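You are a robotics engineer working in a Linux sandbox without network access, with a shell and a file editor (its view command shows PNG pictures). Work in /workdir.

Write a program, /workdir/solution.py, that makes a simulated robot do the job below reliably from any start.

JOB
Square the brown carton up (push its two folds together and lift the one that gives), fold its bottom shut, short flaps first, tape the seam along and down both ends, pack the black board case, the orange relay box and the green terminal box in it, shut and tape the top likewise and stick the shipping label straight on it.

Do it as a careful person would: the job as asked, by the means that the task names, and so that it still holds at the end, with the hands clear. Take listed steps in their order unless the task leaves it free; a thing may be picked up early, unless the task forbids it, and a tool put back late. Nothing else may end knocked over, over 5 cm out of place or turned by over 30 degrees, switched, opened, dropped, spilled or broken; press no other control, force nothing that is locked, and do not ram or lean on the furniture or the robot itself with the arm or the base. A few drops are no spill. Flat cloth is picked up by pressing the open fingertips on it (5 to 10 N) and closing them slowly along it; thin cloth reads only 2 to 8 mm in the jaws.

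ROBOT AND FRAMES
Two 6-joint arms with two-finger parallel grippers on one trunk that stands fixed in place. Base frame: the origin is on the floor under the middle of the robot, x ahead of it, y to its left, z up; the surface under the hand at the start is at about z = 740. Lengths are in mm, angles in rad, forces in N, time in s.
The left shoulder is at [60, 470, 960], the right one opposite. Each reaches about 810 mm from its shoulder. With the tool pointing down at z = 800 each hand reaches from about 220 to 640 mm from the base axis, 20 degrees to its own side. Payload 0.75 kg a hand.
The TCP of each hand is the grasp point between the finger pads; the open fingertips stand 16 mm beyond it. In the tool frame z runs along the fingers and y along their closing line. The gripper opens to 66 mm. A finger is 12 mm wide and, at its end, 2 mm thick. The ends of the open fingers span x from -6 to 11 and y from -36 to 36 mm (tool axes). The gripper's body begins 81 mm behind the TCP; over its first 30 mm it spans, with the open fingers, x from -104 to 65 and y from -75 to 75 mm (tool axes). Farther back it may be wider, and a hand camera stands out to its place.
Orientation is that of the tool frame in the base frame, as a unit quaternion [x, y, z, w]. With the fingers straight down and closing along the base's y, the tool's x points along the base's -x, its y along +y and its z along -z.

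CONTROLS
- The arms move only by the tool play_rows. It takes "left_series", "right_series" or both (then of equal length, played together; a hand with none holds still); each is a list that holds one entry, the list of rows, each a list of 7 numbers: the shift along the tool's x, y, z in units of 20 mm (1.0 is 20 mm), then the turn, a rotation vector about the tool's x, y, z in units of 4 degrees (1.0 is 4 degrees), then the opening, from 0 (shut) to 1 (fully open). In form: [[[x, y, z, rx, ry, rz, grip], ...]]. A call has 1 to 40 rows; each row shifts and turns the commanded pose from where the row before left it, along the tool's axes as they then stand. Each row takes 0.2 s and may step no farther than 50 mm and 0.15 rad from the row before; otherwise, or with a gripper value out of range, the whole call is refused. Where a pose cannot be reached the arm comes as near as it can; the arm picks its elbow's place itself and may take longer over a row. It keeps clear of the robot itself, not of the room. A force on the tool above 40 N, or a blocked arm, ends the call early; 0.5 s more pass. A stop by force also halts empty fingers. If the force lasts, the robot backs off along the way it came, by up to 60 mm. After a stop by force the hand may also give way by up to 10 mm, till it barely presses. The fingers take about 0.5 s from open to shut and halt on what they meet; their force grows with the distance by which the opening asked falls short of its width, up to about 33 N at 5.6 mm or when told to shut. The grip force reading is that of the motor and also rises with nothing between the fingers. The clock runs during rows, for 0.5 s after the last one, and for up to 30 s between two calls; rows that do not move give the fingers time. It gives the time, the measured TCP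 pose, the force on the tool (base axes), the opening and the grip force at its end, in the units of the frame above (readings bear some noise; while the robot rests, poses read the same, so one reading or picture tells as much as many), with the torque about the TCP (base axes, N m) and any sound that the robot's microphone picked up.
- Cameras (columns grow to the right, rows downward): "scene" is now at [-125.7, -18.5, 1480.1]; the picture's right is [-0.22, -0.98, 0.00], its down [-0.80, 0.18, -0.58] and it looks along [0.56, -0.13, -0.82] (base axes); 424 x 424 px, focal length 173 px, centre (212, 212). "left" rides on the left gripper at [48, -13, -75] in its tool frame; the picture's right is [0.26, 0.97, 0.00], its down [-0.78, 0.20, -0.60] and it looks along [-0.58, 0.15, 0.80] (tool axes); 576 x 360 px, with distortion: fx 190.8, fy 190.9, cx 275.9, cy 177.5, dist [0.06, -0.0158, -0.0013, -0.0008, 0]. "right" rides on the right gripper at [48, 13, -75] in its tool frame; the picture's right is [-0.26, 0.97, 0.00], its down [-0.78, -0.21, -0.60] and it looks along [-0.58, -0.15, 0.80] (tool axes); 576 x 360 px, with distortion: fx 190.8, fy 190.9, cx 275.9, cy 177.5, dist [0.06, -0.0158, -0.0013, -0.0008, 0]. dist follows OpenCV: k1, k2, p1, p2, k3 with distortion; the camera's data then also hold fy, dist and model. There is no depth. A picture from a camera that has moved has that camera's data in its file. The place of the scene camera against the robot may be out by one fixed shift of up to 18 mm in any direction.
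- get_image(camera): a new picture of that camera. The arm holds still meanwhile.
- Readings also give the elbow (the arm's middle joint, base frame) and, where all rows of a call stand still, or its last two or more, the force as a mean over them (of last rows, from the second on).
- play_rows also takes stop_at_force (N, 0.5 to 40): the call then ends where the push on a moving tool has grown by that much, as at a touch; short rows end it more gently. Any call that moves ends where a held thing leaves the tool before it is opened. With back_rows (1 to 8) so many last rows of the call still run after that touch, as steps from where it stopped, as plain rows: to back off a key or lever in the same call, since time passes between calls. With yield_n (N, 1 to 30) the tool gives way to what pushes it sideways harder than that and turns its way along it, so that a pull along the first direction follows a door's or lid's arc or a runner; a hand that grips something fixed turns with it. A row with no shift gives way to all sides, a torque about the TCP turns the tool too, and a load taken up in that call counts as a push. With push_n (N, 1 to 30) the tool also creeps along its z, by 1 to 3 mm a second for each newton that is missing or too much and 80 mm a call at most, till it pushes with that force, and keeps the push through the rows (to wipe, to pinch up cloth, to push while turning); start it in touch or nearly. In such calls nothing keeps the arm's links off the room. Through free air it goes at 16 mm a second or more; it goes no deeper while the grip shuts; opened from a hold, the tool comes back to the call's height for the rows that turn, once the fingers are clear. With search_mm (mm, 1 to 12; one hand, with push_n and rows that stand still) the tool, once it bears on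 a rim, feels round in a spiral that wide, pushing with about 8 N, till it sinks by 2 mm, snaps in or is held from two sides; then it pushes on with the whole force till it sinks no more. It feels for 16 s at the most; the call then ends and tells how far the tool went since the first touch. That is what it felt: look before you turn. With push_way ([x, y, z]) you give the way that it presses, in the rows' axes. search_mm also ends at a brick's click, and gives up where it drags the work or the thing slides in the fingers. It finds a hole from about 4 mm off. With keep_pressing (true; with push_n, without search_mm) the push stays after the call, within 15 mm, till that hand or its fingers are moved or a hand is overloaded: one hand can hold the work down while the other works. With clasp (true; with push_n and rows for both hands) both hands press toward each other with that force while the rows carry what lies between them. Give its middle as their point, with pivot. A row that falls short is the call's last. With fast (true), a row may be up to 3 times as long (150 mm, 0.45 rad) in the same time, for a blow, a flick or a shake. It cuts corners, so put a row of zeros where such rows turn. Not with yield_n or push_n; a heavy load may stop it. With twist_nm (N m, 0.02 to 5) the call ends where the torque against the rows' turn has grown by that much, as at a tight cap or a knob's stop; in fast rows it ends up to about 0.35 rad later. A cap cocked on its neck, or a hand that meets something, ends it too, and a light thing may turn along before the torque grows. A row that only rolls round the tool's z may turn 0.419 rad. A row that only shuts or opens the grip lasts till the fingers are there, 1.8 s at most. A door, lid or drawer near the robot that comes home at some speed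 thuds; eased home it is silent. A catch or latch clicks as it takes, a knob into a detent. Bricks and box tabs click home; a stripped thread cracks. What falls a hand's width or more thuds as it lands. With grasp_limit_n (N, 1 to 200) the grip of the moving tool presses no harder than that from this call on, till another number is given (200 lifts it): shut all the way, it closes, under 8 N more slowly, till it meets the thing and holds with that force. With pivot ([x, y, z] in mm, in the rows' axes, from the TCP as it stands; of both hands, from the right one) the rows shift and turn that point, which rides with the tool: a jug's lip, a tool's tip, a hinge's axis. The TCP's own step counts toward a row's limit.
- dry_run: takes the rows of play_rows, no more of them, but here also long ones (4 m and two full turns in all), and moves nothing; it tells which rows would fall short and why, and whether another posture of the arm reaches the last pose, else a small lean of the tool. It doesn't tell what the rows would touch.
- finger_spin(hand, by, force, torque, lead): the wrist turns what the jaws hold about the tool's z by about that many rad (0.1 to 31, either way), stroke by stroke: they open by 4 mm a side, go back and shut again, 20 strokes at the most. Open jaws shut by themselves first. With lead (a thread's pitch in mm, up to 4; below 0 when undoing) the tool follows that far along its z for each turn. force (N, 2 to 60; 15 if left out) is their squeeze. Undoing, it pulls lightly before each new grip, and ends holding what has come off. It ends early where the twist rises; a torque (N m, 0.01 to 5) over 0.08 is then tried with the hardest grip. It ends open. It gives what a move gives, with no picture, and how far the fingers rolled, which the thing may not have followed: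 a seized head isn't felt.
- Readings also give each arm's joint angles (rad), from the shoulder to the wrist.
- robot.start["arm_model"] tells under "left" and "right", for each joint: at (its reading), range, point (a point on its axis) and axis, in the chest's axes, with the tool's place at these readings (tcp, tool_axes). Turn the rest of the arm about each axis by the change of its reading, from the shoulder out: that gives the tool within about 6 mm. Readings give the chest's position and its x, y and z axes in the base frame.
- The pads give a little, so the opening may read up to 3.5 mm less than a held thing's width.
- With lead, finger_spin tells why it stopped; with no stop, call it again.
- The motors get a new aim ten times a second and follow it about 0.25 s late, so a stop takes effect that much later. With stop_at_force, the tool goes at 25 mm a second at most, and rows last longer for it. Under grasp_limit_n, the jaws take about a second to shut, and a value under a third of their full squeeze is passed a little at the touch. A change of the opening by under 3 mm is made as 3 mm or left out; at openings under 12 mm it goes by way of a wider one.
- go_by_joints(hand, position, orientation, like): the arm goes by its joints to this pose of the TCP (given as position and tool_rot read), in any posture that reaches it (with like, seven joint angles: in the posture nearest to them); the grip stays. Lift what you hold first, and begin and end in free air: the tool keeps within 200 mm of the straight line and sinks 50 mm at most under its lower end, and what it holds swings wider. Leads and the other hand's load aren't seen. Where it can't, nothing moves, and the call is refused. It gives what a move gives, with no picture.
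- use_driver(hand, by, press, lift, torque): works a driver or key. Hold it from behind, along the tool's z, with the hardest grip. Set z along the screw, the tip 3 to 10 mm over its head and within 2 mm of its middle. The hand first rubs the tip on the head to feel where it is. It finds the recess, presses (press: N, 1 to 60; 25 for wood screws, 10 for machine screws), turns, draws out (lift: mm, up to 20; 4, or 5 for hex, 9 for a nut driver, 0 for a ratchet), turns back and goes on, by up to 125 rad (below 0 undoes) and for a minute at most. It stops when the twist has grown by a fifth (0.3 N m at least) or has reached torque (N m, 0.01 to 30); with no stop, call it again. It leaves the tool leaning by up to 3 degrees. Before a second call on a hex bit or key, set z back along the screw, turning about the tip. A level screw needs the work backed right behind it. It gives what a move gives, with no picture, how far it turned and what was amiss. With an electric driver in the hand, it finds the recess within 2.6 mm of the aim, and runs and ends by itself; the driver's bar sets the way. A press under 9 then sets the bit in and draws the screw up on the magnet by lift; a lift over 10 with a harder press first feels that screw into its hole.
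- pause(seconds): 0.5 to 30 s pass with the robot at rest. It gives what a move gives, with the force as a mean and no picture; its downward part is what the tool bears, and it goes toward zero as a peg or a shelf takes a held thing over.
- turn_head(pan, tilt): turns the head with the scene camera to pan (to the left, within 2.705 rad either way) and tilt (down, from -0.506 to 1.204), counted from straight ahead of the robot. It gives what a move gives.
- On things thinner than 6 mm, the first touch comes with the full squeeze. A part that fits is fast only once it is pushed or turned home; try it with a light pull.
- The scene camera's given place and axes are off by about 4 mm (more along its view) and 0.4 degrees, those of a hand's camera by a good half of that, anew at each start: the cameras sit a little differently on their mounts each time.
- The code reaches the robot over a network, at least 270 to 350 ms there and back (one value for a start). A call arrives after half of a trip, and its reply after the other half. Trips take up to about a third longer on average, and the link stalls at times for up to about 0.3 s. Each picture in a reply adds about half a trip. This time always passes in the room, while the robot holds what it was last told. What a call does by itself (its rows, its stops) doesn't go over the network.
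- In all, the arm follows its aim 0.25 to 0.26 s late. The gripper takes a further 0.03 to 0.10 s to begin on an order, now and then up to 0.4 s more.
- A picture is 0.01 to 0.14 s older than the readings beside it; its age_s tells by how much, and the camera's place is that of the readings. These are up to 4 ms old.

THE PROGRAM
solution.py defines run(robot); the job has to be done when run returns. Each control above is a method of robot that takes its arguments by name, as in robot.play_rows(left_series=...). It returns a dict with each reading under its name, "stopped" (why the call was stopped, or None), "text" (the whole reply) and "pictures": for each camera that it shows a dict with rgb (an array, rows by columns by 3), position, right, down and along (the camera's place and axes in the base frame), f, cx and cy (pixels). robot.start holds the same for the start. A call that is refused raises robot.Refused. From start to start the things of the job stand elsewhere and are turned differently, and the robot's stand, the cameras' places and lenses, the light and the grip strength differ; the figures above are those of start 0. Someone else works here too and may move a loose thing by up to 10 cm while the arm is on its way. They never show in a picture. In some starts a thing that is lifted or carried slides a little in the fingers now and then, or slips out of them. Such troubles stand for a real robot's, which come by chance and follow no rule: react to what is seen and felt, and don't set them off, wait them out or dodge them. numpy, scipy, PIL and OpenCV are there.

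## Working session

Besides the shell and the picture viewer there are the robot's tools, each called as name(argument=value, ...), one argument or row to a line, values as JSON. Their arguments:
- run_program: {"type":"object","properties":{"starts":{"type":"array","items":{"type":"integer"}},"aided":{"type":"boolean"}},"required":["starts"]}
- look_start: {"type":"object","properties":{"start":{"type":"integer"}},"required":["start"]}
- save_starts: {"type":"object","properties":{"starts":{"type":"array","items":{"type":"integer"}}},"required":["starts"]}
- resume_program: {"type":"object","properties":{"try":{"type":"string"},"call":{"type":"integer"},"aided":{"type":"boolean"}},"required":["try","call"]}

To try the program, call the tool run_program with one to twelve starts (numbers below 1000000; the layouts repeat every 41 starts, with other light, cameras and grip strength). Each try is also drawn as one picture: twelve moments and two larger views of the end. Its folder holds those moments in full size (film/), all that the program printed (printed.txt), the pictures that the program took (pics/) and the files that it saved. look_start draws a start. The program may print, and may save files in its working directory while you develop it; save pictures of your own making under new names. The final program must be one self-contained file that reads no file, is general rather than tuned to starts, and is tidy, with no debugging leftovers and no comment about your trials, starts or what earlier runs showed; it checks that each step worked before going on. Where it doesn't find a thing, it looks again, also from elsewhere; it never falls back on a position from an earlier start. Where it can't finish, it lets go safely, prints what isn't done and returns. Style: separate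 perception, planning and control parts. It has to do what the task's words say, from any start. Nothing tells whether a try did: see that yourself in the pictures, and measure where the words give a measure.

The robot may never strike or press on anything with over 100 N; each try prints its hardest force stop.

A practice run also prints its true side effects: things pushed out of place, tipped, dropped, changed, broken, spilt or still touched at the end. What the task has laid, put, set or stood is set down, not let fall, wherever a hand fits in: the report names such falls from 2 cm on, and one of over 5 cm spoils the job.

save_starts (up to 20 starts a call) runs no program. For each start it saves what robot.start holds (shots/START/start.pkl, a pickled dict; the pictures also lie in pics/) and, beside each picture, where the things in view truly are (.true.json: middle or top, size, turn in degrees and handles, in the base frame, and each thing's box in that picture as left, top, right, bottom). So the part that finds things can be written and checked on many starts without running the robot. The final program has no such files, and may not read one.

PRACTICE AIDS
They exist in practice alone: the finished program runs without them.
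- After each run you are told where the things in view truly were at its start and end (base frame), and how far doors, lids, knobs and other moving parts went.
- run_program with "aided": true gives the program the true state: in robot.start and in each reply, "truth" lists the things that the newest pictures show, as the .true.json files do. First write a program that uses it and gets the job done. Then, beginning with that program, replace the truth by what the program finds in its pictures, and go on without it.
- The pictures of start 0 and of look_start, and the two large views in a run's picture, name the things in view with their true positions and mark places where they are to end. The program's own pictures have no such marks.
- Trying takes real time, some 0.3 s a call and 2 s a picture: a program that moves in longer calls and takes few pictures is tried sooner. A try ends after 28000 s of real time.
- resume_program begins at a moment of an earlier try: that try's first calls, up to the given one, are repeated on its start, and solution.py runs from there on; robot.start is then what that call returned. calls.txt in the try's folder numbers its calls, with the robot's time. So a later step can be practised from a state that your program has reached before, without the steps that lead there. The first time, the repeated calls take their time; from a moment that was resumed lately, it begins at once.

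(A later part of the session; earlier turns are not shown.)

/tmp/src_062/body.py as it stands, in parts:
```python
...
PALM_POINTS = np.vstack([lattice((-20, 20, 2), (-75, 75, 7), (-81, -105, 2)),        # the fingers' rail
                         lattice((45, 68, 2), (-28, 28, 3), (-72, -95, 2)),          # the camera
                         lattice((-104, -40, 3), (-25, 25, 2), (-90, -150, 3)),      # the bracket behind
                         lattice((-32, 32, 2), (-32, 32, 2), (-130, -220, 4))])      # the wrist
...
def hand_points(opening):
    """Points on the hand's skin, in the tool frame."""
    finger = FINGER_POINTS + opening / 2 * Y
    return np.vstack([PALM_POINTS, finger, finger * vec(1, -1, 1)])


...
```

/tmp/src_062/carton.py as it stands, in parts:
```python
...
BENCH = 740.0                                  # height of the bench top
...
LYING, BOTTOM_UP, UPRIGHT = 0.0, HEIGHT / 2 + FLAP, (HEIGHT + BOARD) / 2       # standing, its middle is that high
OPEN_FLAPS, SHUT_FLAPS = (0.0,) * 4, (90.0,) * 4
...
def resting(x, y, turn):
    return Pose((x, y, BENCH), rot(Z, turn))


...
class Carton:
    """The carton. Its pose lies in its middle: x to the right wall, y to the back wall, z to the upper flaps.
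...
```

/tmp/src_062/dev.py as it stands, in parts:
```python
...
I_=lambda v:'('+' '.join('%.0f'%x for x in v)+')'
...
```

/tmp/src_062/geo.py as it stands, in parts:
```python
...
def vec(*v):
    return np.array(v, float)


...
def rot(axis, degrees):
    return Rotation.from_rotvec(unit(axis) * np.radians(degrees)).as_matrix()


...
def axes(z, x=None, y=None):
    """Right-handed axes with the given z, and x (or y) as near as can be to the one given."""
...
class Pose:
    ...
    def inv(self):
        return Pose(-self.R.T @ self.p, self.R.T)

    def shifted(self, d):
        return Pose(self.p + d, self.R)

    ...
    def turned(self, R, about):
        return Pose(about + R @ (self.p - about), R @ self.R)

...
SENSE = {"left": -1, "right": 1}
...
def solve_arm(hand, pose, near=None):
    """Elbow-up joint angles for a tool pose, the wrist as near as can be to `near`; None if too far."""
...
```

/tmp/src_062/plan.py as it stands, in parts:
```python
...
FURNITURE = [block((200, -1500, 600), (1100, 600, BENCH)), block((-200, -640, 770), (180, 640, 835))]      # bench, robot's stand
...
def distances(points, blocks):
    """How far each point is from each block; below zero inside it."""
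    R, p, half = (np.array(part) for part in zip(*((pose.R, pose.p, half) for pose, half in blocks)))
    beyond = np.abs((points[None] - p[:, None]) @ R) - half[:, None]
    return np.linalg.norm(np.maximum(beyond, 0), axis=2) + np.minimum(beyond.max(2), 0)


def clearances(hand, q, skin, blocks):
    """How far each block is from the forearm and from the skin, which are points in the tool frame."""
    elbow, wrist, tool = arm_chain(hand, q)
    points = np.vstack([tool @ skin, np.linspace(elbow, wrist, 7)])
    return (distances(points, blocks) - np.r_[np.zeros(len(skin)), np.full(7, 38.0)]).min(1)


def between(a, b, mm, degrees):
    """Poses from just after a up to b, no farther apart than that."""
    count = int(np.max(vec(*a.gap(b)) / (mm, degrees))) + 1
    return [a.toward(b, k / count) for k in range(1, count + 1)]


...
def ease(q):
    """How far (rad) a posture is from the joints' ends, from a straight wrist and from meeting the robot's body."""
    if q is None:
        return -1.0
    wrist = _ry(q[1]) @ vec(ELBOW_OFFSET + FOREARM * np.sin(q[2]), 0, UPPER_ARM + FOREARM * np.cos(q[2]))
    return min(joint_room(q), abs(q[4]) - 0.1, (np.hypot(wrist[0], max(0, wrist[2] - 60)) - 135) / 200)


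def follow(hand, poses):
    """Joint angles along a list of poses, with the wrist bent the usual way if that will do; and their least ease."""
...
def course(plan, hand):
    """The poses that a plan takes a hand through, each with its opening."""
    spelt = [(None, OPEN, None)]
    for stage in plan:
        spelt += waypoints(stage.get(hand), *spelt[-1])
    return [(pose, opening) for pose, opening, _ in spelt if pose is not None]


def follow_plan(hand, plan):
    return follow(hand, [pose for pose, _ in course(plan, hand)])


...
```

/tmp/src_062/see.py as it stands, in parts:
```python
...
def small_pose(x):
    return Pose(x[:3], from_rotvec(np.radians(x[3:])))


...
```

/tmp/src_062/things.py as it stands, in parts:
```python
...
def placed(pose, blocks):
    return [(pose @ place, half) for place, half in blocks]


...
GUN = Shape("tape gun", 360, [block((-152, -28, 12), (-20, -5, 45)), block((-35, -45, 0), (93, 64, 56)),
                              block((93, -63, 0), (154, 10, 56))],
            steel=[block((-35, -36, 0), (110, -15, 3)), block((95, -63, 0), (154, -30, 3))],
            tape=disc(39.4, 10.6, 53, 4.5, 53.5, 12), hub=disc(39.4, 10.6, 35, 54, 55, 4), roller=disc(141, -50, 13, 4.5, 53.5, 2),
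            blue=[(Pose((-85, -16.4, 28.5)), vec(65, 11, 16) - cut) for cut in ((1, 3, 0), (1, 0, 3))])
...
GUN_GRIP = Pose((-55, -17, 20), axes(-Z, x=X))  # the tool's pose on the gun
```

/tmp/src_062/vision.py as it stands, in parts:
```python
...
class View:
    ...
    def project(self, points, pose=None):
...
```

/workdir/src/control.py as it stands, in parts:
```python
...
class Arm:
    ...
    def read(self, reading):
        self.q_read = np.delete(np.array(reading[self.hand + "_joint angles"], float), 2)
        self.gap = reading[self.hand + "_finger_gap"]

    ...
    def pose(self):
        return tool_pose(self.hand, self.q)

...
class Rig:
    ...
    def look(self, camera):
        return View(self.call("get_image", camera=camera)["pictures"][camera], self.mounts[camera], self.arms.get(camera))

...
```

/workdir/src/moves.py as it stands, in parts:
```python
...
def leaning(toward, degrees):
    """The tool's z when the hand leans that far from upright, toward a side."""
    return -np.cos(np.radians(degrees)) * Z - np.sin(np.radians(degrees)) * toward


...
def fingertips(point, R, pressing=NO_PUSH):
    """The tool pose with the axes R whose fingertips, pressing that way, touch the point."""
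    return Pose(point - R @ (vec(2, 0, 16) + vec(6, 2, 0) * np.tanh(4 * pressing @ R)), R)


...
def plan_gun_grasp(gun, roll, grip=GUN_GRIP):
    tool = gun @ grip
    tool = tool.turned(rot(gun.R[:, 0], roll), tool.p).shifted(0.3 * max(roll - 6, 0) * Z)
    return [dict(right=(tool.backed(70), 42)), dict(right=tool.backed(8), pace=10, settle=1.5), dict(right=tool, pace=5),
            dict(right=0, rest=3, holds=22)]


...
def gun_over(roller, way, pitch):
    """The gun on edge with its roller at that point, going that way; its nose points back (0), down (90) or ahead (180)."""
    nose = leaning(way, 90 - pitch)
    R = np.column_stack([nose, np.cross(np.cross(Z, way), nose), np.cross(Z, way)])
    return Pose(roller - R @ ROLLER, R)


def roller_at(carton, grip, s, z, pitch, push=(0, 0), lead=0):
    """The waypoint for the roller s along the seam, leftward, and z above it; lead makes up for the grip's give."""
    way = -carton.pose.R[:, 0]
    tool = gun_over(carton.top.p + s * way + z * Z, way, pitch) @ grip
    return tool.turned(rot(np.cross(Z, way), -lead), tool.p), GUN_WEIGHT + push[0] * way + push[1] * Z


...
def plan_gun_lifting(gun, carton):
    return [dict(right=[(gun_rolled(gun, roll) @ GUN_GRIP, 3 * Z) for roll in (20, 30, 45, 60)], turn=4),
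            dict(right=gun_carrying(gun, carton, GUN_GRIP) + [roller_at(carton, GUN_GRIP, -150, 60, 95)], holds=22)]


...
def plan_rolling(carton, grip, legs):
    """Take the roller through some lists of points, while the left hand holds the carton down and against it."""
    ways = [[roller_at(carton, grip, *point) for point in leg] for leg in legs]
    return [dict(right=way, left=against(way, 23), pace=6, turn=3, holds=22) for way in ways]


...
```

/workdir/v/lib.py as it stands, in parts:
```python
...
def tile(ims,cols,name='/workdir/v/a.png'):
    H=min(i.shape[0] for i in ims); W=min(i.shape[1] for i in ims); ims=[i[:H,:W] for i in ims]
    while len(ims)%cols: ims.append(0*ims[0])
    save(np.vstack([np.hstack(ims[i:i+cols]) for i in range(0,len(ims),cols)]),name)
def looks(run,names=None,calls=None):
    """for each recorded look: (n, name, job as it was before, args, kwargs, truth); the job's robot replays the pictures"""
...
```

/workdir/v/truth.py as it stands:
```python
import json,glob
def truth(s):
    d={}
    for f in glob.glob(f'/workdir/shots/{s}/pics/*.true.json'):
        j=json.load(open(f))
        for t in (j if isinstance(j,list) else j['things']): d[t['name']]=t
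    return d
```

```bash
cd /workdir && cat > /tmp/t.py <<'E'
exec(open('/workdir/v/lib.py').read())
for st in (BOTTOM_UP,UPRIGHT):
  for place in ((385,-160,-65),(385,-190,-62),(425,-160,-65),(365,-160,-59)):
    c=Carton(vec(*place),st,90,SHUT_FLAPS); gun=resting(460,-640,-10)
    for piv in (0,-20):
        grip=GUN_GRIP@small_pose(vec(0,0,0,0,piv,0)).inv()
        plan=plan_gun_grasp(gun,6)+plan_gun_lifting(gun,c)+plan_rolling(c,grip,[[(-50,22,76),(100,10,104),(138,-9,28)]]); q0=follow_plan('right',plan)[0][-1]
        out=[]
        for z in (14,50):
            for P in (14,18,22,28):
                q=solve_arm('right',roller_at(c,grip,124,-z,P)[0],q0)
                out.append('%d/%d:%.0f,%.2f'%(z,P,clearances('right',q,hand_points(22),FURNITURE).min(),ease(q)))
        print(int(st),place,piv,*out)
E
python3 /tmp/t.py; cat src/body.py
```

```text
124 (385, -160, -65) 0 14/14:66,0.46 14/18:79,0.49 14/22:92,0.53 14/28:110,0.59 50/14:30,0.38 50/18:43,0.43 50/22:56,0.47 50/28:74,0.53
124 (385, -160, -65) -20 14/14:73,0.24 14/18:88,0.29 14/22:102,0.35 14/28:124,0.43 50/14:37,0.18 50/18:52,0.24 50/22:66,0.30 50/28:88,0.39
124 (385, -190, -62) 0 14/14:66,0.59 14/18:79,0.62 14/22:92,0.66 14/28:110,0.70 50/14:30,0.51 50/18:43,0.55 50/22:56,0.59 50/28:74,0.65
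124 (385, -190, -62) -20 14/14:73,0.43 14/18:88,0.48 14/22:102,0.53 14/28:124,0.61 50/14:37,0.36 50/18:52,0.42 50/22:66,0.47 50/28:88,0.55
124 (425, -160, -65) 0 14/14:73,0.45 14/18:84,0.48 14/22:96,0.52 14/28:115,0.58 50/14:42,0.37 50/18:52,0.42 50/22:63,0.46 50/28:81,0.52
124 (425, -160, -65) -20 14/14:77,0.23 14/18:92,0.28 14/22:107,0.34 14/28:129,0.42 50/14:42,0.17 50/18:56,0.23 50/22:71,0.29 50/28:93,0.38
124 (365, -160, -59) 0 14/14:66,0.55 14/18:79,0.59 14/22:92,0.63 14/28:110,0.69 50/14:30,0.47 50/18:43,0.51 50/22:56,0.56 50/28:74,0.62
124 (365, -160, -59) -20 14/14:73,0.38 14/18:88,0.43 14/22:102,0.48 14/28:124,0.56 50/14:37,0.32 50/18:52,0.37 50/22:66,0.42 50/28:88,0.51
49 (385, -160, -65) 0 14/14:-8,0.30 14/18:5,0.34 14/22:17,0.39 14/28:36,0.45 50/14:-27,0.22 50/18:-19,0.26 50/22:-10,0.31 50/28:-0,0.37
49 (385, -160, -65) -20 14/14:-1,0.10 14/18:14,0.17 14/22:28,0.23 14/28:49,0.33 50/14:-27,0.02 50/18:-20,0.10 50/22:-5,0.16 50/28:13,0.26
49 (385, -190, -62) 0 14/14:-8,0.42 14/18:5,0.46 14/22:17,0.50 14/28:36,0.57 50/14:-31,0.33 50/18:-23,0.37 50/22:-19,0.41 50/28:-0,0.48
49 (385, -190, -62) -20 14/14:-1,0.29 14/18:14,0.34 14/22:28,0.40 14/28:49,0.48 50/14:-30,0.20 50/18:-20,0.26 50/22:-8,0.32 50/28:13,0.41
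49 (425, -160, -65) 0 14/14:13,0.29 14/18:22,0.33 14/22:35,0.38 14/28:48,0.44 50/14:-5,0.21 50/18:6,0.25 50/22:14,0.30 50/28:25,0.36
49 (425, -160, -65) -20 14/14:13,0.10 14/18:21,0.16 14/22:35,0.22 14/28:56,0.32 50/14:6,0.01 50/18:11,0.09 50/22:15,0.15 50/28:24,0.25
49 (365, -160, -59) 0 14/14:-8,0.39 14/18:5,0.43 14/22:17,0.47 14/28:36,0.53 50/14:-31,0.30 50/18:-31,0.34 50/22:-19,0.38 50/28:-0,0.45
49 (365, -160, -59) -20 14/14:-1,0.24 14/18:14,0.30 14/22:28,0.36 14/28:49,0.44 50/14:-30,0.16 50/18:-22,0.22 50/22:-8,0.28 50/28:13,0.37
# ---------------------------------------------------------------- models: the robot's body
OPEN = 66.0                                    # the gripper's widest opening
FINGER_POINTS = np.vstack([lattice((-back, fore, 2), (0, thick, 2), (z, z, 1)) for z, back, fore, thick in
                           ((16, 4, 8, 2), (-4, 11, 15, 8), (-24, 18, 22, 14), (-45, 25, 30, 20), (-68, 25, 28, 24))])
PALM_POINTS = np.vstack([lattice((-20, 20, 2), (-75, 75, 7), (-81, -105, 2)),        # the fingers' rail
                         lattice((45, 68, 2), (-28, 28, 3), (-72, -95, 2)),          # the camera
                         lattice((-104, -40, 3), (-25, 25, 2), (-90, -150, 3)),      # the bracket behind
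                         lattice((-32, 32, 2), (-32, 32, 2), (-130, -220, 4))])      # the wrist
HAND_BLOCKS = [block((-20, -75, -105), (68, 75, -78)), block((-104, -32, -225), (32, 32, -90))]
CAMERA = {hand: Pose((48, 13 * s, -75), axes(vec(-0.58, -0.15 * s, 0.8), x=vec(-0.26 * s, 0.97, 0)))
          for hand, s in SENSE.items()}


def hand_points(opening):
    """Points on the hand's skin, in the tool frame."""
    finger = FINGER_POINTS + opening / 2 * Y
    return np.vstack([PALM_POINTS, finger, finger * vec(1, -1, 1)])


def finger_blocks(tool, opening):
    return [(tool @ Pose((2, side * (opening / 2 + thick / 2), z)), vec(wide, thick / 2 + 1, long)) for side in (-1, 1)
            for z, long, wide, thick in ((6, 11, 12, 8), (-17, 12, 19, 16), (-55, 26, 27, 28))]


def arm_blocks(hand, q, opening):
    """Blocks that hold a whole arm."""
    elbow, wrist, tool = arm_chain(hand, q)
    blocks = finger_blocks(tool, opening) + [(tool @ pose, half) for pose, half in HAND_BLOCKS]
    for a, b in ((SHOULDER[hand], elbow), (elbow, wrist)):
        blocks.append((Pose((a + b) / 2, axes(b - a, x=vec(0.6, 0.7, 0.1))), vec(38, 38, np.linalg.norm(b - a) / 2 + 20)))
    return blocks
```

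```bash
cd /workdir && cat > /tmp/t.py <<'E'
exec(open('/workdir/v/lib.py').read())
def steady(c,x,y,heading,lean,roll):
    R = axes(leaning(c.pose.R @ rot(Z, heading) @ -X, lean), x=-Z) @ rot(Z, roll)
    return fingertips(c.top @ vec(x,y, 0), R, -Z)
c0=Carton(vec(385,-160,-65),UPRIGHT,90,SHUT_FLAPS)
pts=[(5,10,104),(100,10,104),(102,20,100),(125,20,70),(136,5,40),(138,-15,22),(124,-15,22),(124,-55,26),(135,-50,40),(190,-50,70),(240,-40,88),(200,50,80),(100,70,85)]
tools=[roller_at(c0,GUN_GRIP,*p)[0] for p in pts]; tools=[t for a,b in zip(tools,tools[1:]) for t in between(a,b,25,10)]
blocks=[b for t in tools for b in placed(t@GUN_GRIP.inv(),GUN.hull)]
cs=[Carton(vec(*p),st,90,SHUT_FLAPS) for p in ((385,-160,-65),(385,-190,-62),(415,-180,-65)) for st in (BOTTOM_UP,UPRIGHT)]
res=[]
for x,y,h,l,r in itertools.product((-80,-70,-55),(54,60),(-25,-35,-45,-55,-65),(40,50,58,66,74),(-12,0,12,168,180,192)):
    t=steady(c0,x,y,h,l,r); d=distances(t@hand_points(0),blocks).min()
    if d<10: continue
    qs=[follow('left',[steady(c,x,y,h,l,r).shifted(30*Z),steady(c,x,y,h,l,r)]) for c in cs]; e=min(q[1] for q in qs)
    if e<0.03: continue
    low_=(t@PALM_POINTS)[:,2].min()-c0.top.p[2]
    res.append((min(d,100*e),x,y,h,l,r,round(d),round(e,2),round(low_),round(min(np.degrees(q[0][-1][2]) for q in qs)),[int(np.sign(q[0][-1][4])) for q in qs]))
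for r in sorted(res,reverse=True)[:24]: print(r[1:])
t=steady(c0,-70,52,-36,58,-68); print(distances(t@hand_points(0),blocks).min(),[round(np.degrees(follow('left',[steady(c,-70,52,-36,58,-68)])[0][0][2])) for c in cs])
E
python3 /tmp/t.py
```

```text
(-80, 60, -35, 74, -12, 21, np.float64(0.2), -37, 64, [1, 1, 1, 1, 1, 1])
(-80, 60, -35, 74, 168, 21, np.float64(0.2), -70, 64, [1, 1, 1, 1, 1, 1])
(-80, 60, -35, 74, 192, 20, np.float64(0.2), -70, 64, [1, 1, 1, 1, 1, 1])
(-80, 60, -35, 74, 180, 19, np.float64(0.2), -67, 64, [1, 1, 1, 1, 1, 1])
(-80, 60, -35, 74, 12, 19, np.float64(0.21), -37, 64, [1, 1, 1, 1, 1, 1])
(-80, 60, -35, 74, 0, 19, np.float64(0.2), -33, 64, [1, 1, 1, 1, 1, 1])
(-70, 60, -35, 74, 12, 19, np.float64(0.17), -37, 60, [1, 1, 1, 1, 1, 1])
(-70, 60, -35, 74, 0, 19, np.float64(0.17), -33, 60, [1, 1, 1, 1, 1, 1])
(-70, 60, -35, 74, -12, 21, np.float64(0.17), -37, 60, [1, 1, 1, 1, 1, 1])
(-70, 60, -35, 66, 192, 17, np.float64(0.2), -51, 58, [1, 1, 1, 1, 1, 1])
(-80, 60, -35, 66, 192, 17, np.float64(0.24), -51, 62, [1, 1, 1, 1, 1, 1])
(-70, 60, -35, 74, 168, 21, np.float64(0.17), -70, 60, [1, 1, 1, 1, 1, 1])
(-70, 60, -35, 74, 180, 19, np.float64(0.16), -67, 60, [1, 1, 1, 1, 1, 1])
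(-70, 60, -35, 74, 192, 20, np.float64(0.16), -70, 60, [1, 1, 1, 1, 1, 1])
(-70, 60, -35, 66, 168, 16, np.float64(0.2), -51, 58, [1, 1, 1, 1, 1, 1])
(-80, 60, -35, 66, 168, 16, np.float64(0.24), -51, 62, [1, 1, 1, 1, 1, 1])
(-70, 60, -35, 66, -12, 15, np.float64(0.21), -23, 57, [1, 1, 1, 1, 1, 1])
(-80, 60, -35, 66, -12, 15, np.float64(0.24), -23, 62, [1, 1, 1, 1, 1, 1])
(-70, 60, -35, 66, 12, 15, np.float64(0.21), -23, 58, [1, 1, 1, 1, 1, 1])
(-80, 60, -35, 66, 12, 15, np.float64(0.24), -23, 62, [1, 1, 1, 1, 1, 1])
(-55, 60, -35, 66, 12, 15, np.float64(0.15), -23, 50, [1, 1, 1, 1, 1, 1])
(-70, 60, -35, 66, 180, 15, np.float64(0.2), -48, 58, [1, 1, 1, 1, 1, 1])
(-80, 60, -35, 66, 180, 15, np.float64(0.24), -48, 62, [1, 1, 1, 1, 1, 1])
(-80, 54, -35, 74, -12, 15, np.float64(0.21), -37, 65, [1, 1, 1, 1, 1, 1])
10.553500241927622 [67, 69, 63, 65, 50, 53]
```

```bash
cd /workdir && sed -i '/^res=\[\]/,$d' /tmp/t.py && cat >> /tmp/t.py <<'E'
for a in ((-95,62,-42,58,0),(-75,58,-42,58,0),(-75,58,-42,60,-10),(-75,58,-38,62,-10),(-75,58,-46,60,-10),(-75,60,-40,60,-12),(-75,58,-42,52,-12),(-75,58,-50,50,-12)):
    t=steady(c0,*a); qs=[follow('left',[steady(c,*a).shifted(30*Z),steady(c,*a)]) for c in cs]; P=t@hand_points(0); d=distances(P,blocks).min(0)
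    print(a,'d %.0f at'%d.min(),I_(hand_points(0)[d.argmin()]),'low %.0f'%((t@PALM_POINTS)[:,2].min()-c0.top.p[2]),'carton %.0f'%distances(t@PALM_POINTS,c0.blocks()).min(),*['%.2f/%.0f'%(q[1],np.degrees(q[0][-1][2])) for q in qs])
E
python3 /tmp/t.py
```

```text
(-95, 62, -42, 58, 0) d 22 at (-20 -75 -81) low -4 carton 74 0.49/69 0.37/71 0.46/66 0.34/68 0.35/54 0.23/56
(-75, 58, -42, 58, 0) d 18 at (-20 -75 -81) low -4 carton 58 0.43/62 0.31/65 0.39/59 0.28/61 0.26/44 0.16/47
(-75, 58, -42, 60, -10) d 20 at (-20 -75 -81) low -11 carton 57 0.42/63 0.30/65 0.39/60 0.27/62 0.26/45 0.15/48
(-75, 58, -38, 62, -10) d 15 at (-20 -75 -81) low -15 carton 56 0.46/69 0.34/70 0.43/66 0.31/67 0.32/53 0.20/55
(-75, 58, -46, 60, -10) d 24 at (-4 -2 16) low -11 carton 57 0.38/58 0.26/60 0.34/54 0.23/57 0.18/36 0.08/40
(-75, 60, -40, 60, -12) d 18 at (-20 -75 -81) low -12 carton 58 0.44/65 0.32/67 0.41/62 0.29/64 0.29/48 0.18/51
(-75, 58, -42, 52, -12) d 11 at (-20 -75 -81) low 4 carton 59 0.42/58 0.32/62 0.38/53 0.28/57 0.23/37 0.15/42Traceback (most recent call last):
  File "/tmp/t.py", line 12, in <module>
    print(a,'d %.0f at'%d.min(),I_(hand_points(0)[d.argmin()]),'low %.0f'%((t@PALM_POINTS)[:,2].min()-c0.top.p[2]),'carton %.0f'%distances(t@PALM_POINTS,c0.blocks()).min(),*['%.2f/%.0f'%(q[1],np.degrees(q[0][-1][2])) for q in qs])
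                                                                                                                                                                                                           ~~~~~~~~^^^
TypeError: 'NoneType' object is not subscriptable
```

```bash
cd /workdir && cat > /tmp/t.py <<'E'
exec(open('/workdir/v/lib.py').read())
def G(gun,roll,pitch=0,yaw=0,lift=0):
    return gun.turned(rot(Z,yaw)@rot(gun.R[:,1],pitch)@rot(gun.R[:,0],roll),gun@vec(141,-62,0)).shifted(lift*Z)
c=Carton(vec(385,-170,-65),BOTTOM_UP,90,SHUT_FLAPS)
guns=[resting(*p) for p in ((460,-640,-10),(460,-600,0),(500,-560,10),(420,-620,0),(520,-660,-10),(450,-535,3))]
def ev(name,seq,mid=True):
    o=[]
    for gun in guns:
        tools=[t for t,_ in course(plan_gun_grasp(gun,6),'right')]+[G(gun,*s)@GUN_GRIP for s in [(20,),(45,),(60,)]+seq]
        n=len(tools)
        tools+=[gun_over(vec(540,-600,BENCH+100),rot(Z,140)@X,25)@GUN_GRIP]*mid+[roller_at(c,GUN_GRIP,*p)[0] for p in ((-220,10,100),(-150,60,95))]
        qs,e=follow('right',tools)
        fine=[p for a,b in zip(tools[5:],tools[6:]) for p in between(a,b,20,5)]
        lowest=min((p@PALM_POINTS)[:,2].min() for p in fine)-BENCH
        o.append('%.2f/%.0f/%.0f'%(e,lowest,np.degrees(np.abs(np.diff(qs,axis=0)).max()) if qs[0] is not None else 0))
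    print(name,*o)
ev('old',[(60,0,0,20),(60,0,-10,30)])
for seq in ([(70,15,0),(78,30,0),(78,30,0,40)],[(70,15,-10),(78,30,-20),(78,30,-20,40)],[(70,15,-15),(78,30,-30),(78,30,-30,40)],[(70,15,-10),(78,30,-20),(78,45,-30),(78,45,-30,40)],[(68,12,-15),(76,20,-30),(76,20,-30,40)]):
    ev(str(seq),seq); ev('   no mid',seq,False)
E
python3 /tmp/t.py
```

```text
old 0.03/25/10 0.03/25/10 -0.00/25/8 0.03/25/10 0.03/25/10 0.04/25/10
[(70, 15, 0), (78, 30, 0), (78, 30, 0, 40)] -0.00/25/10 -0.05/25/10 -0.06/25/11 -0.06/25/9 -0.05/25/11 -0.04/25/11
   no mid -0.00/25/10 -0.05/25/10 -0.06/25/11 -0.06/25/9 -0.05/25/11 -0.05/25/10
[(70, 15, -10), (78, 30, -20), (78, 30, -20, 40)] 0.03/25/12 -0.00/25/8 -0.04/25/16 -0.01/25/8 -0.01/25/7 0.04/25/11
   no mid 0.03/25/11 -0.00/25/8 -0.04/25/8 -0.01/25/8 -0.01/25/7 0.04/25/10
[(70, 15, -15), (78, 30, -30), (78, 30, -30, 40)] 0.03/25/10 0.03/25/11 0.01/25/15 0.03/25/10 0.03/25/12 0.04/25/10
   no mid 0.03/25/10 0.03/25/10 0.01/25/10 0.03/25/10 0.03/25/10 0.04/25/10
[(70, 15, -10), (78, 30, -20), (78, 45, -30), (78, 45, -30, 40)] 0.03/25/13 -0.00/25/8 -0.03/25/8 -0.01/25/8 -0.01/25/7 0.04/25/12
   no mid 0.03/25/11 -0.00/25/8 -0.03/25/8 -0.01/25/8 -0.01/25/7 0.04/25/10
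[(68, 12, -15), (76, 20, -30), (76, 20, -30, 40)] 0.03/25/10 0.03/25/11 0.02/25/12 0.03/25/10 0.03/25/11 0.04/25/10
   no mid 0.03/25/9 0.03/25/9 0.02/25/9 0.03/25/10 0.03/25/9 0.04/25/10
```

```bash
cd /workdir && sed -i '/^ev(.old/,$d' /tmp/t.py && sed -i 's/qs,e=follow(.right.,tools)/q=follow("right",tools[:6])[0][-1]; qs=[q]\n        for p in [p for a,b in zip(tools[5:],tools[6:]) for p in between(a,b,20,5)]: qs.append(solve_arm("right",p,qs[-1]))\n        e=min(map(ease,qs))/' /tmp/t.py && cat >> /tmp/t.py <<'E'
ev('old',[(60,0,0,20),(60,0,-10,30)])
for seq in ([(70,15,-15),(78,30,-30),(78,30,-30,40)],[(68,12,-20),(78,28,-40),(78,28,-40,40)],[(68,12,-20),(78,30,-40),(78,45,-45),(78,45,-45,40)],[(66,8,-15),(76,20,-35),(76,20,-35,40)]):
    ev(str(seq),seq,False)
E
python3 /tmp/t.py
```

```text
old -1.00/25/6 -1.00/25/7 -1.00/25/6 -1.00/25/7 -1.00/25/6 -1.00/25/6
[(70, 15, -15), (78, 30, -30), (78, 30, -30, 40)] -1.00/25/6 -1.00/25/7 -1.00/25/7 -1.00/25/7 -1.00/25/6 -1.00/25/6
[(68, 12, -20), (78, 28, -40), (78, 28, -40, 40)] -1.00/25/5 -1.00/25/5 -1.00/25/6 -1.00/25/6 -1.00/25/5 -1.00/25/5
[(68, 12, -20), (78, 30, -40), (78, 45, -45), (78, 45, -45, 40)] -1.00/25/6 -1.00/25/6 -1.00/25/6 -1.00/25/7 -1.00/25/6 -1.00/25/6
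[(66, 8, -15), (76, 20, -35), (76, 20, -35, 40)] -1.00/25/5 -1.00/25/6 -1.00/25/6 -1.00/25/6 -1.00/25/5 -1.00/25/5
```

```bash
cd /workdir && sed -i 's/q=follow("right",tools\[:6\])\[0\]\[-1\]/q=posture("right",tools[5],WRISTS[1])/' /tmp/t.py && python3 /tmp/t.py
```

```text
old 0.16/25/6 0.11/25/7 -0.00/25/6 0.10/25/7 0.05/25/6 0.23/25/6
[(70, 15, -15), (78, 30, -30), (78, 30, -30, 40)] 0.16/25/6 0.11/25/7 0.01/25/7 0.08/25/7 0.07/25/6 0.21/25/6
[(68, 12, -20), (78, 28, -40), (78, 28, -40, 40)] 0.19/25/5 0.14/25/5 0.02/25/6 0.13/25/6 0.07/25/5 0.26/25/5
[(68, 12, -20), (78, 30, -40), (78, 45, -45), (78, 45, -45, 40)] 0.19/25/6 0.14/25/6 0.02/25/6 0.13/25/7 0.07/25/6 0.26/25/6
[(66, 8, -15), (76, 20, -35), (76, 20, -35, 40)] 0.19/25/5 0.14/25/6 0.02/25/6 0.13/25/6 0.07/25/5 0.26/25/5
```

```bash
cd /workdir && cat > v/tapeview.py <<'E'
exec(open('/workdir/v/lib.py').read())
ims=[]
for run in sys.argv[1:]:
  for n,name,job,a,k,T in looks(run,('share',)):
    if a[2]!='tape' or a[0]=='scene': continue
    v=job.rig.look(a[0]); c=job.world.carton; sg=-SENSE[a[0]]*-1*(-1 if a[0]=='left' else 1)*SENSE[a[0]]
    sg=-1 if a[0]=='left' else 1
    ys,ts=np.meshgrid(np.linspace(-60,60,180),np.linspace(-80,110,285))
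    pts=np.where((ts<0)[...,None],np.stack([sg*(113+ts),ys,0*ts],-1),np.stack([sg*113+0*ts,ys,-ts],-1))
    uv=v.project(c.top@pts.reshape(-1,3)).reshape(285,180,2).astype(np.float32)
    im=cv2.remap(v.rgb.astype(np.uint8),uv[...,0],uv[...,1],cv2.INTER_CUBIC)
    for t in range(0,101,20): cv2.line(im,(0,int((t+80)*1.5)),(14,int((t+80)*1.5)),(255,0,0),1)
    cv2.putText(im,'%s #%d %s'%(run,n,a[0][0]),(16,14),0,.45,(255,255,0)); ims.append(im)
tile(ims,min(8,len(ims)))
E
python3 v/tapeview.py 58_17 59_0 59_8
```

```text
(no output)
```

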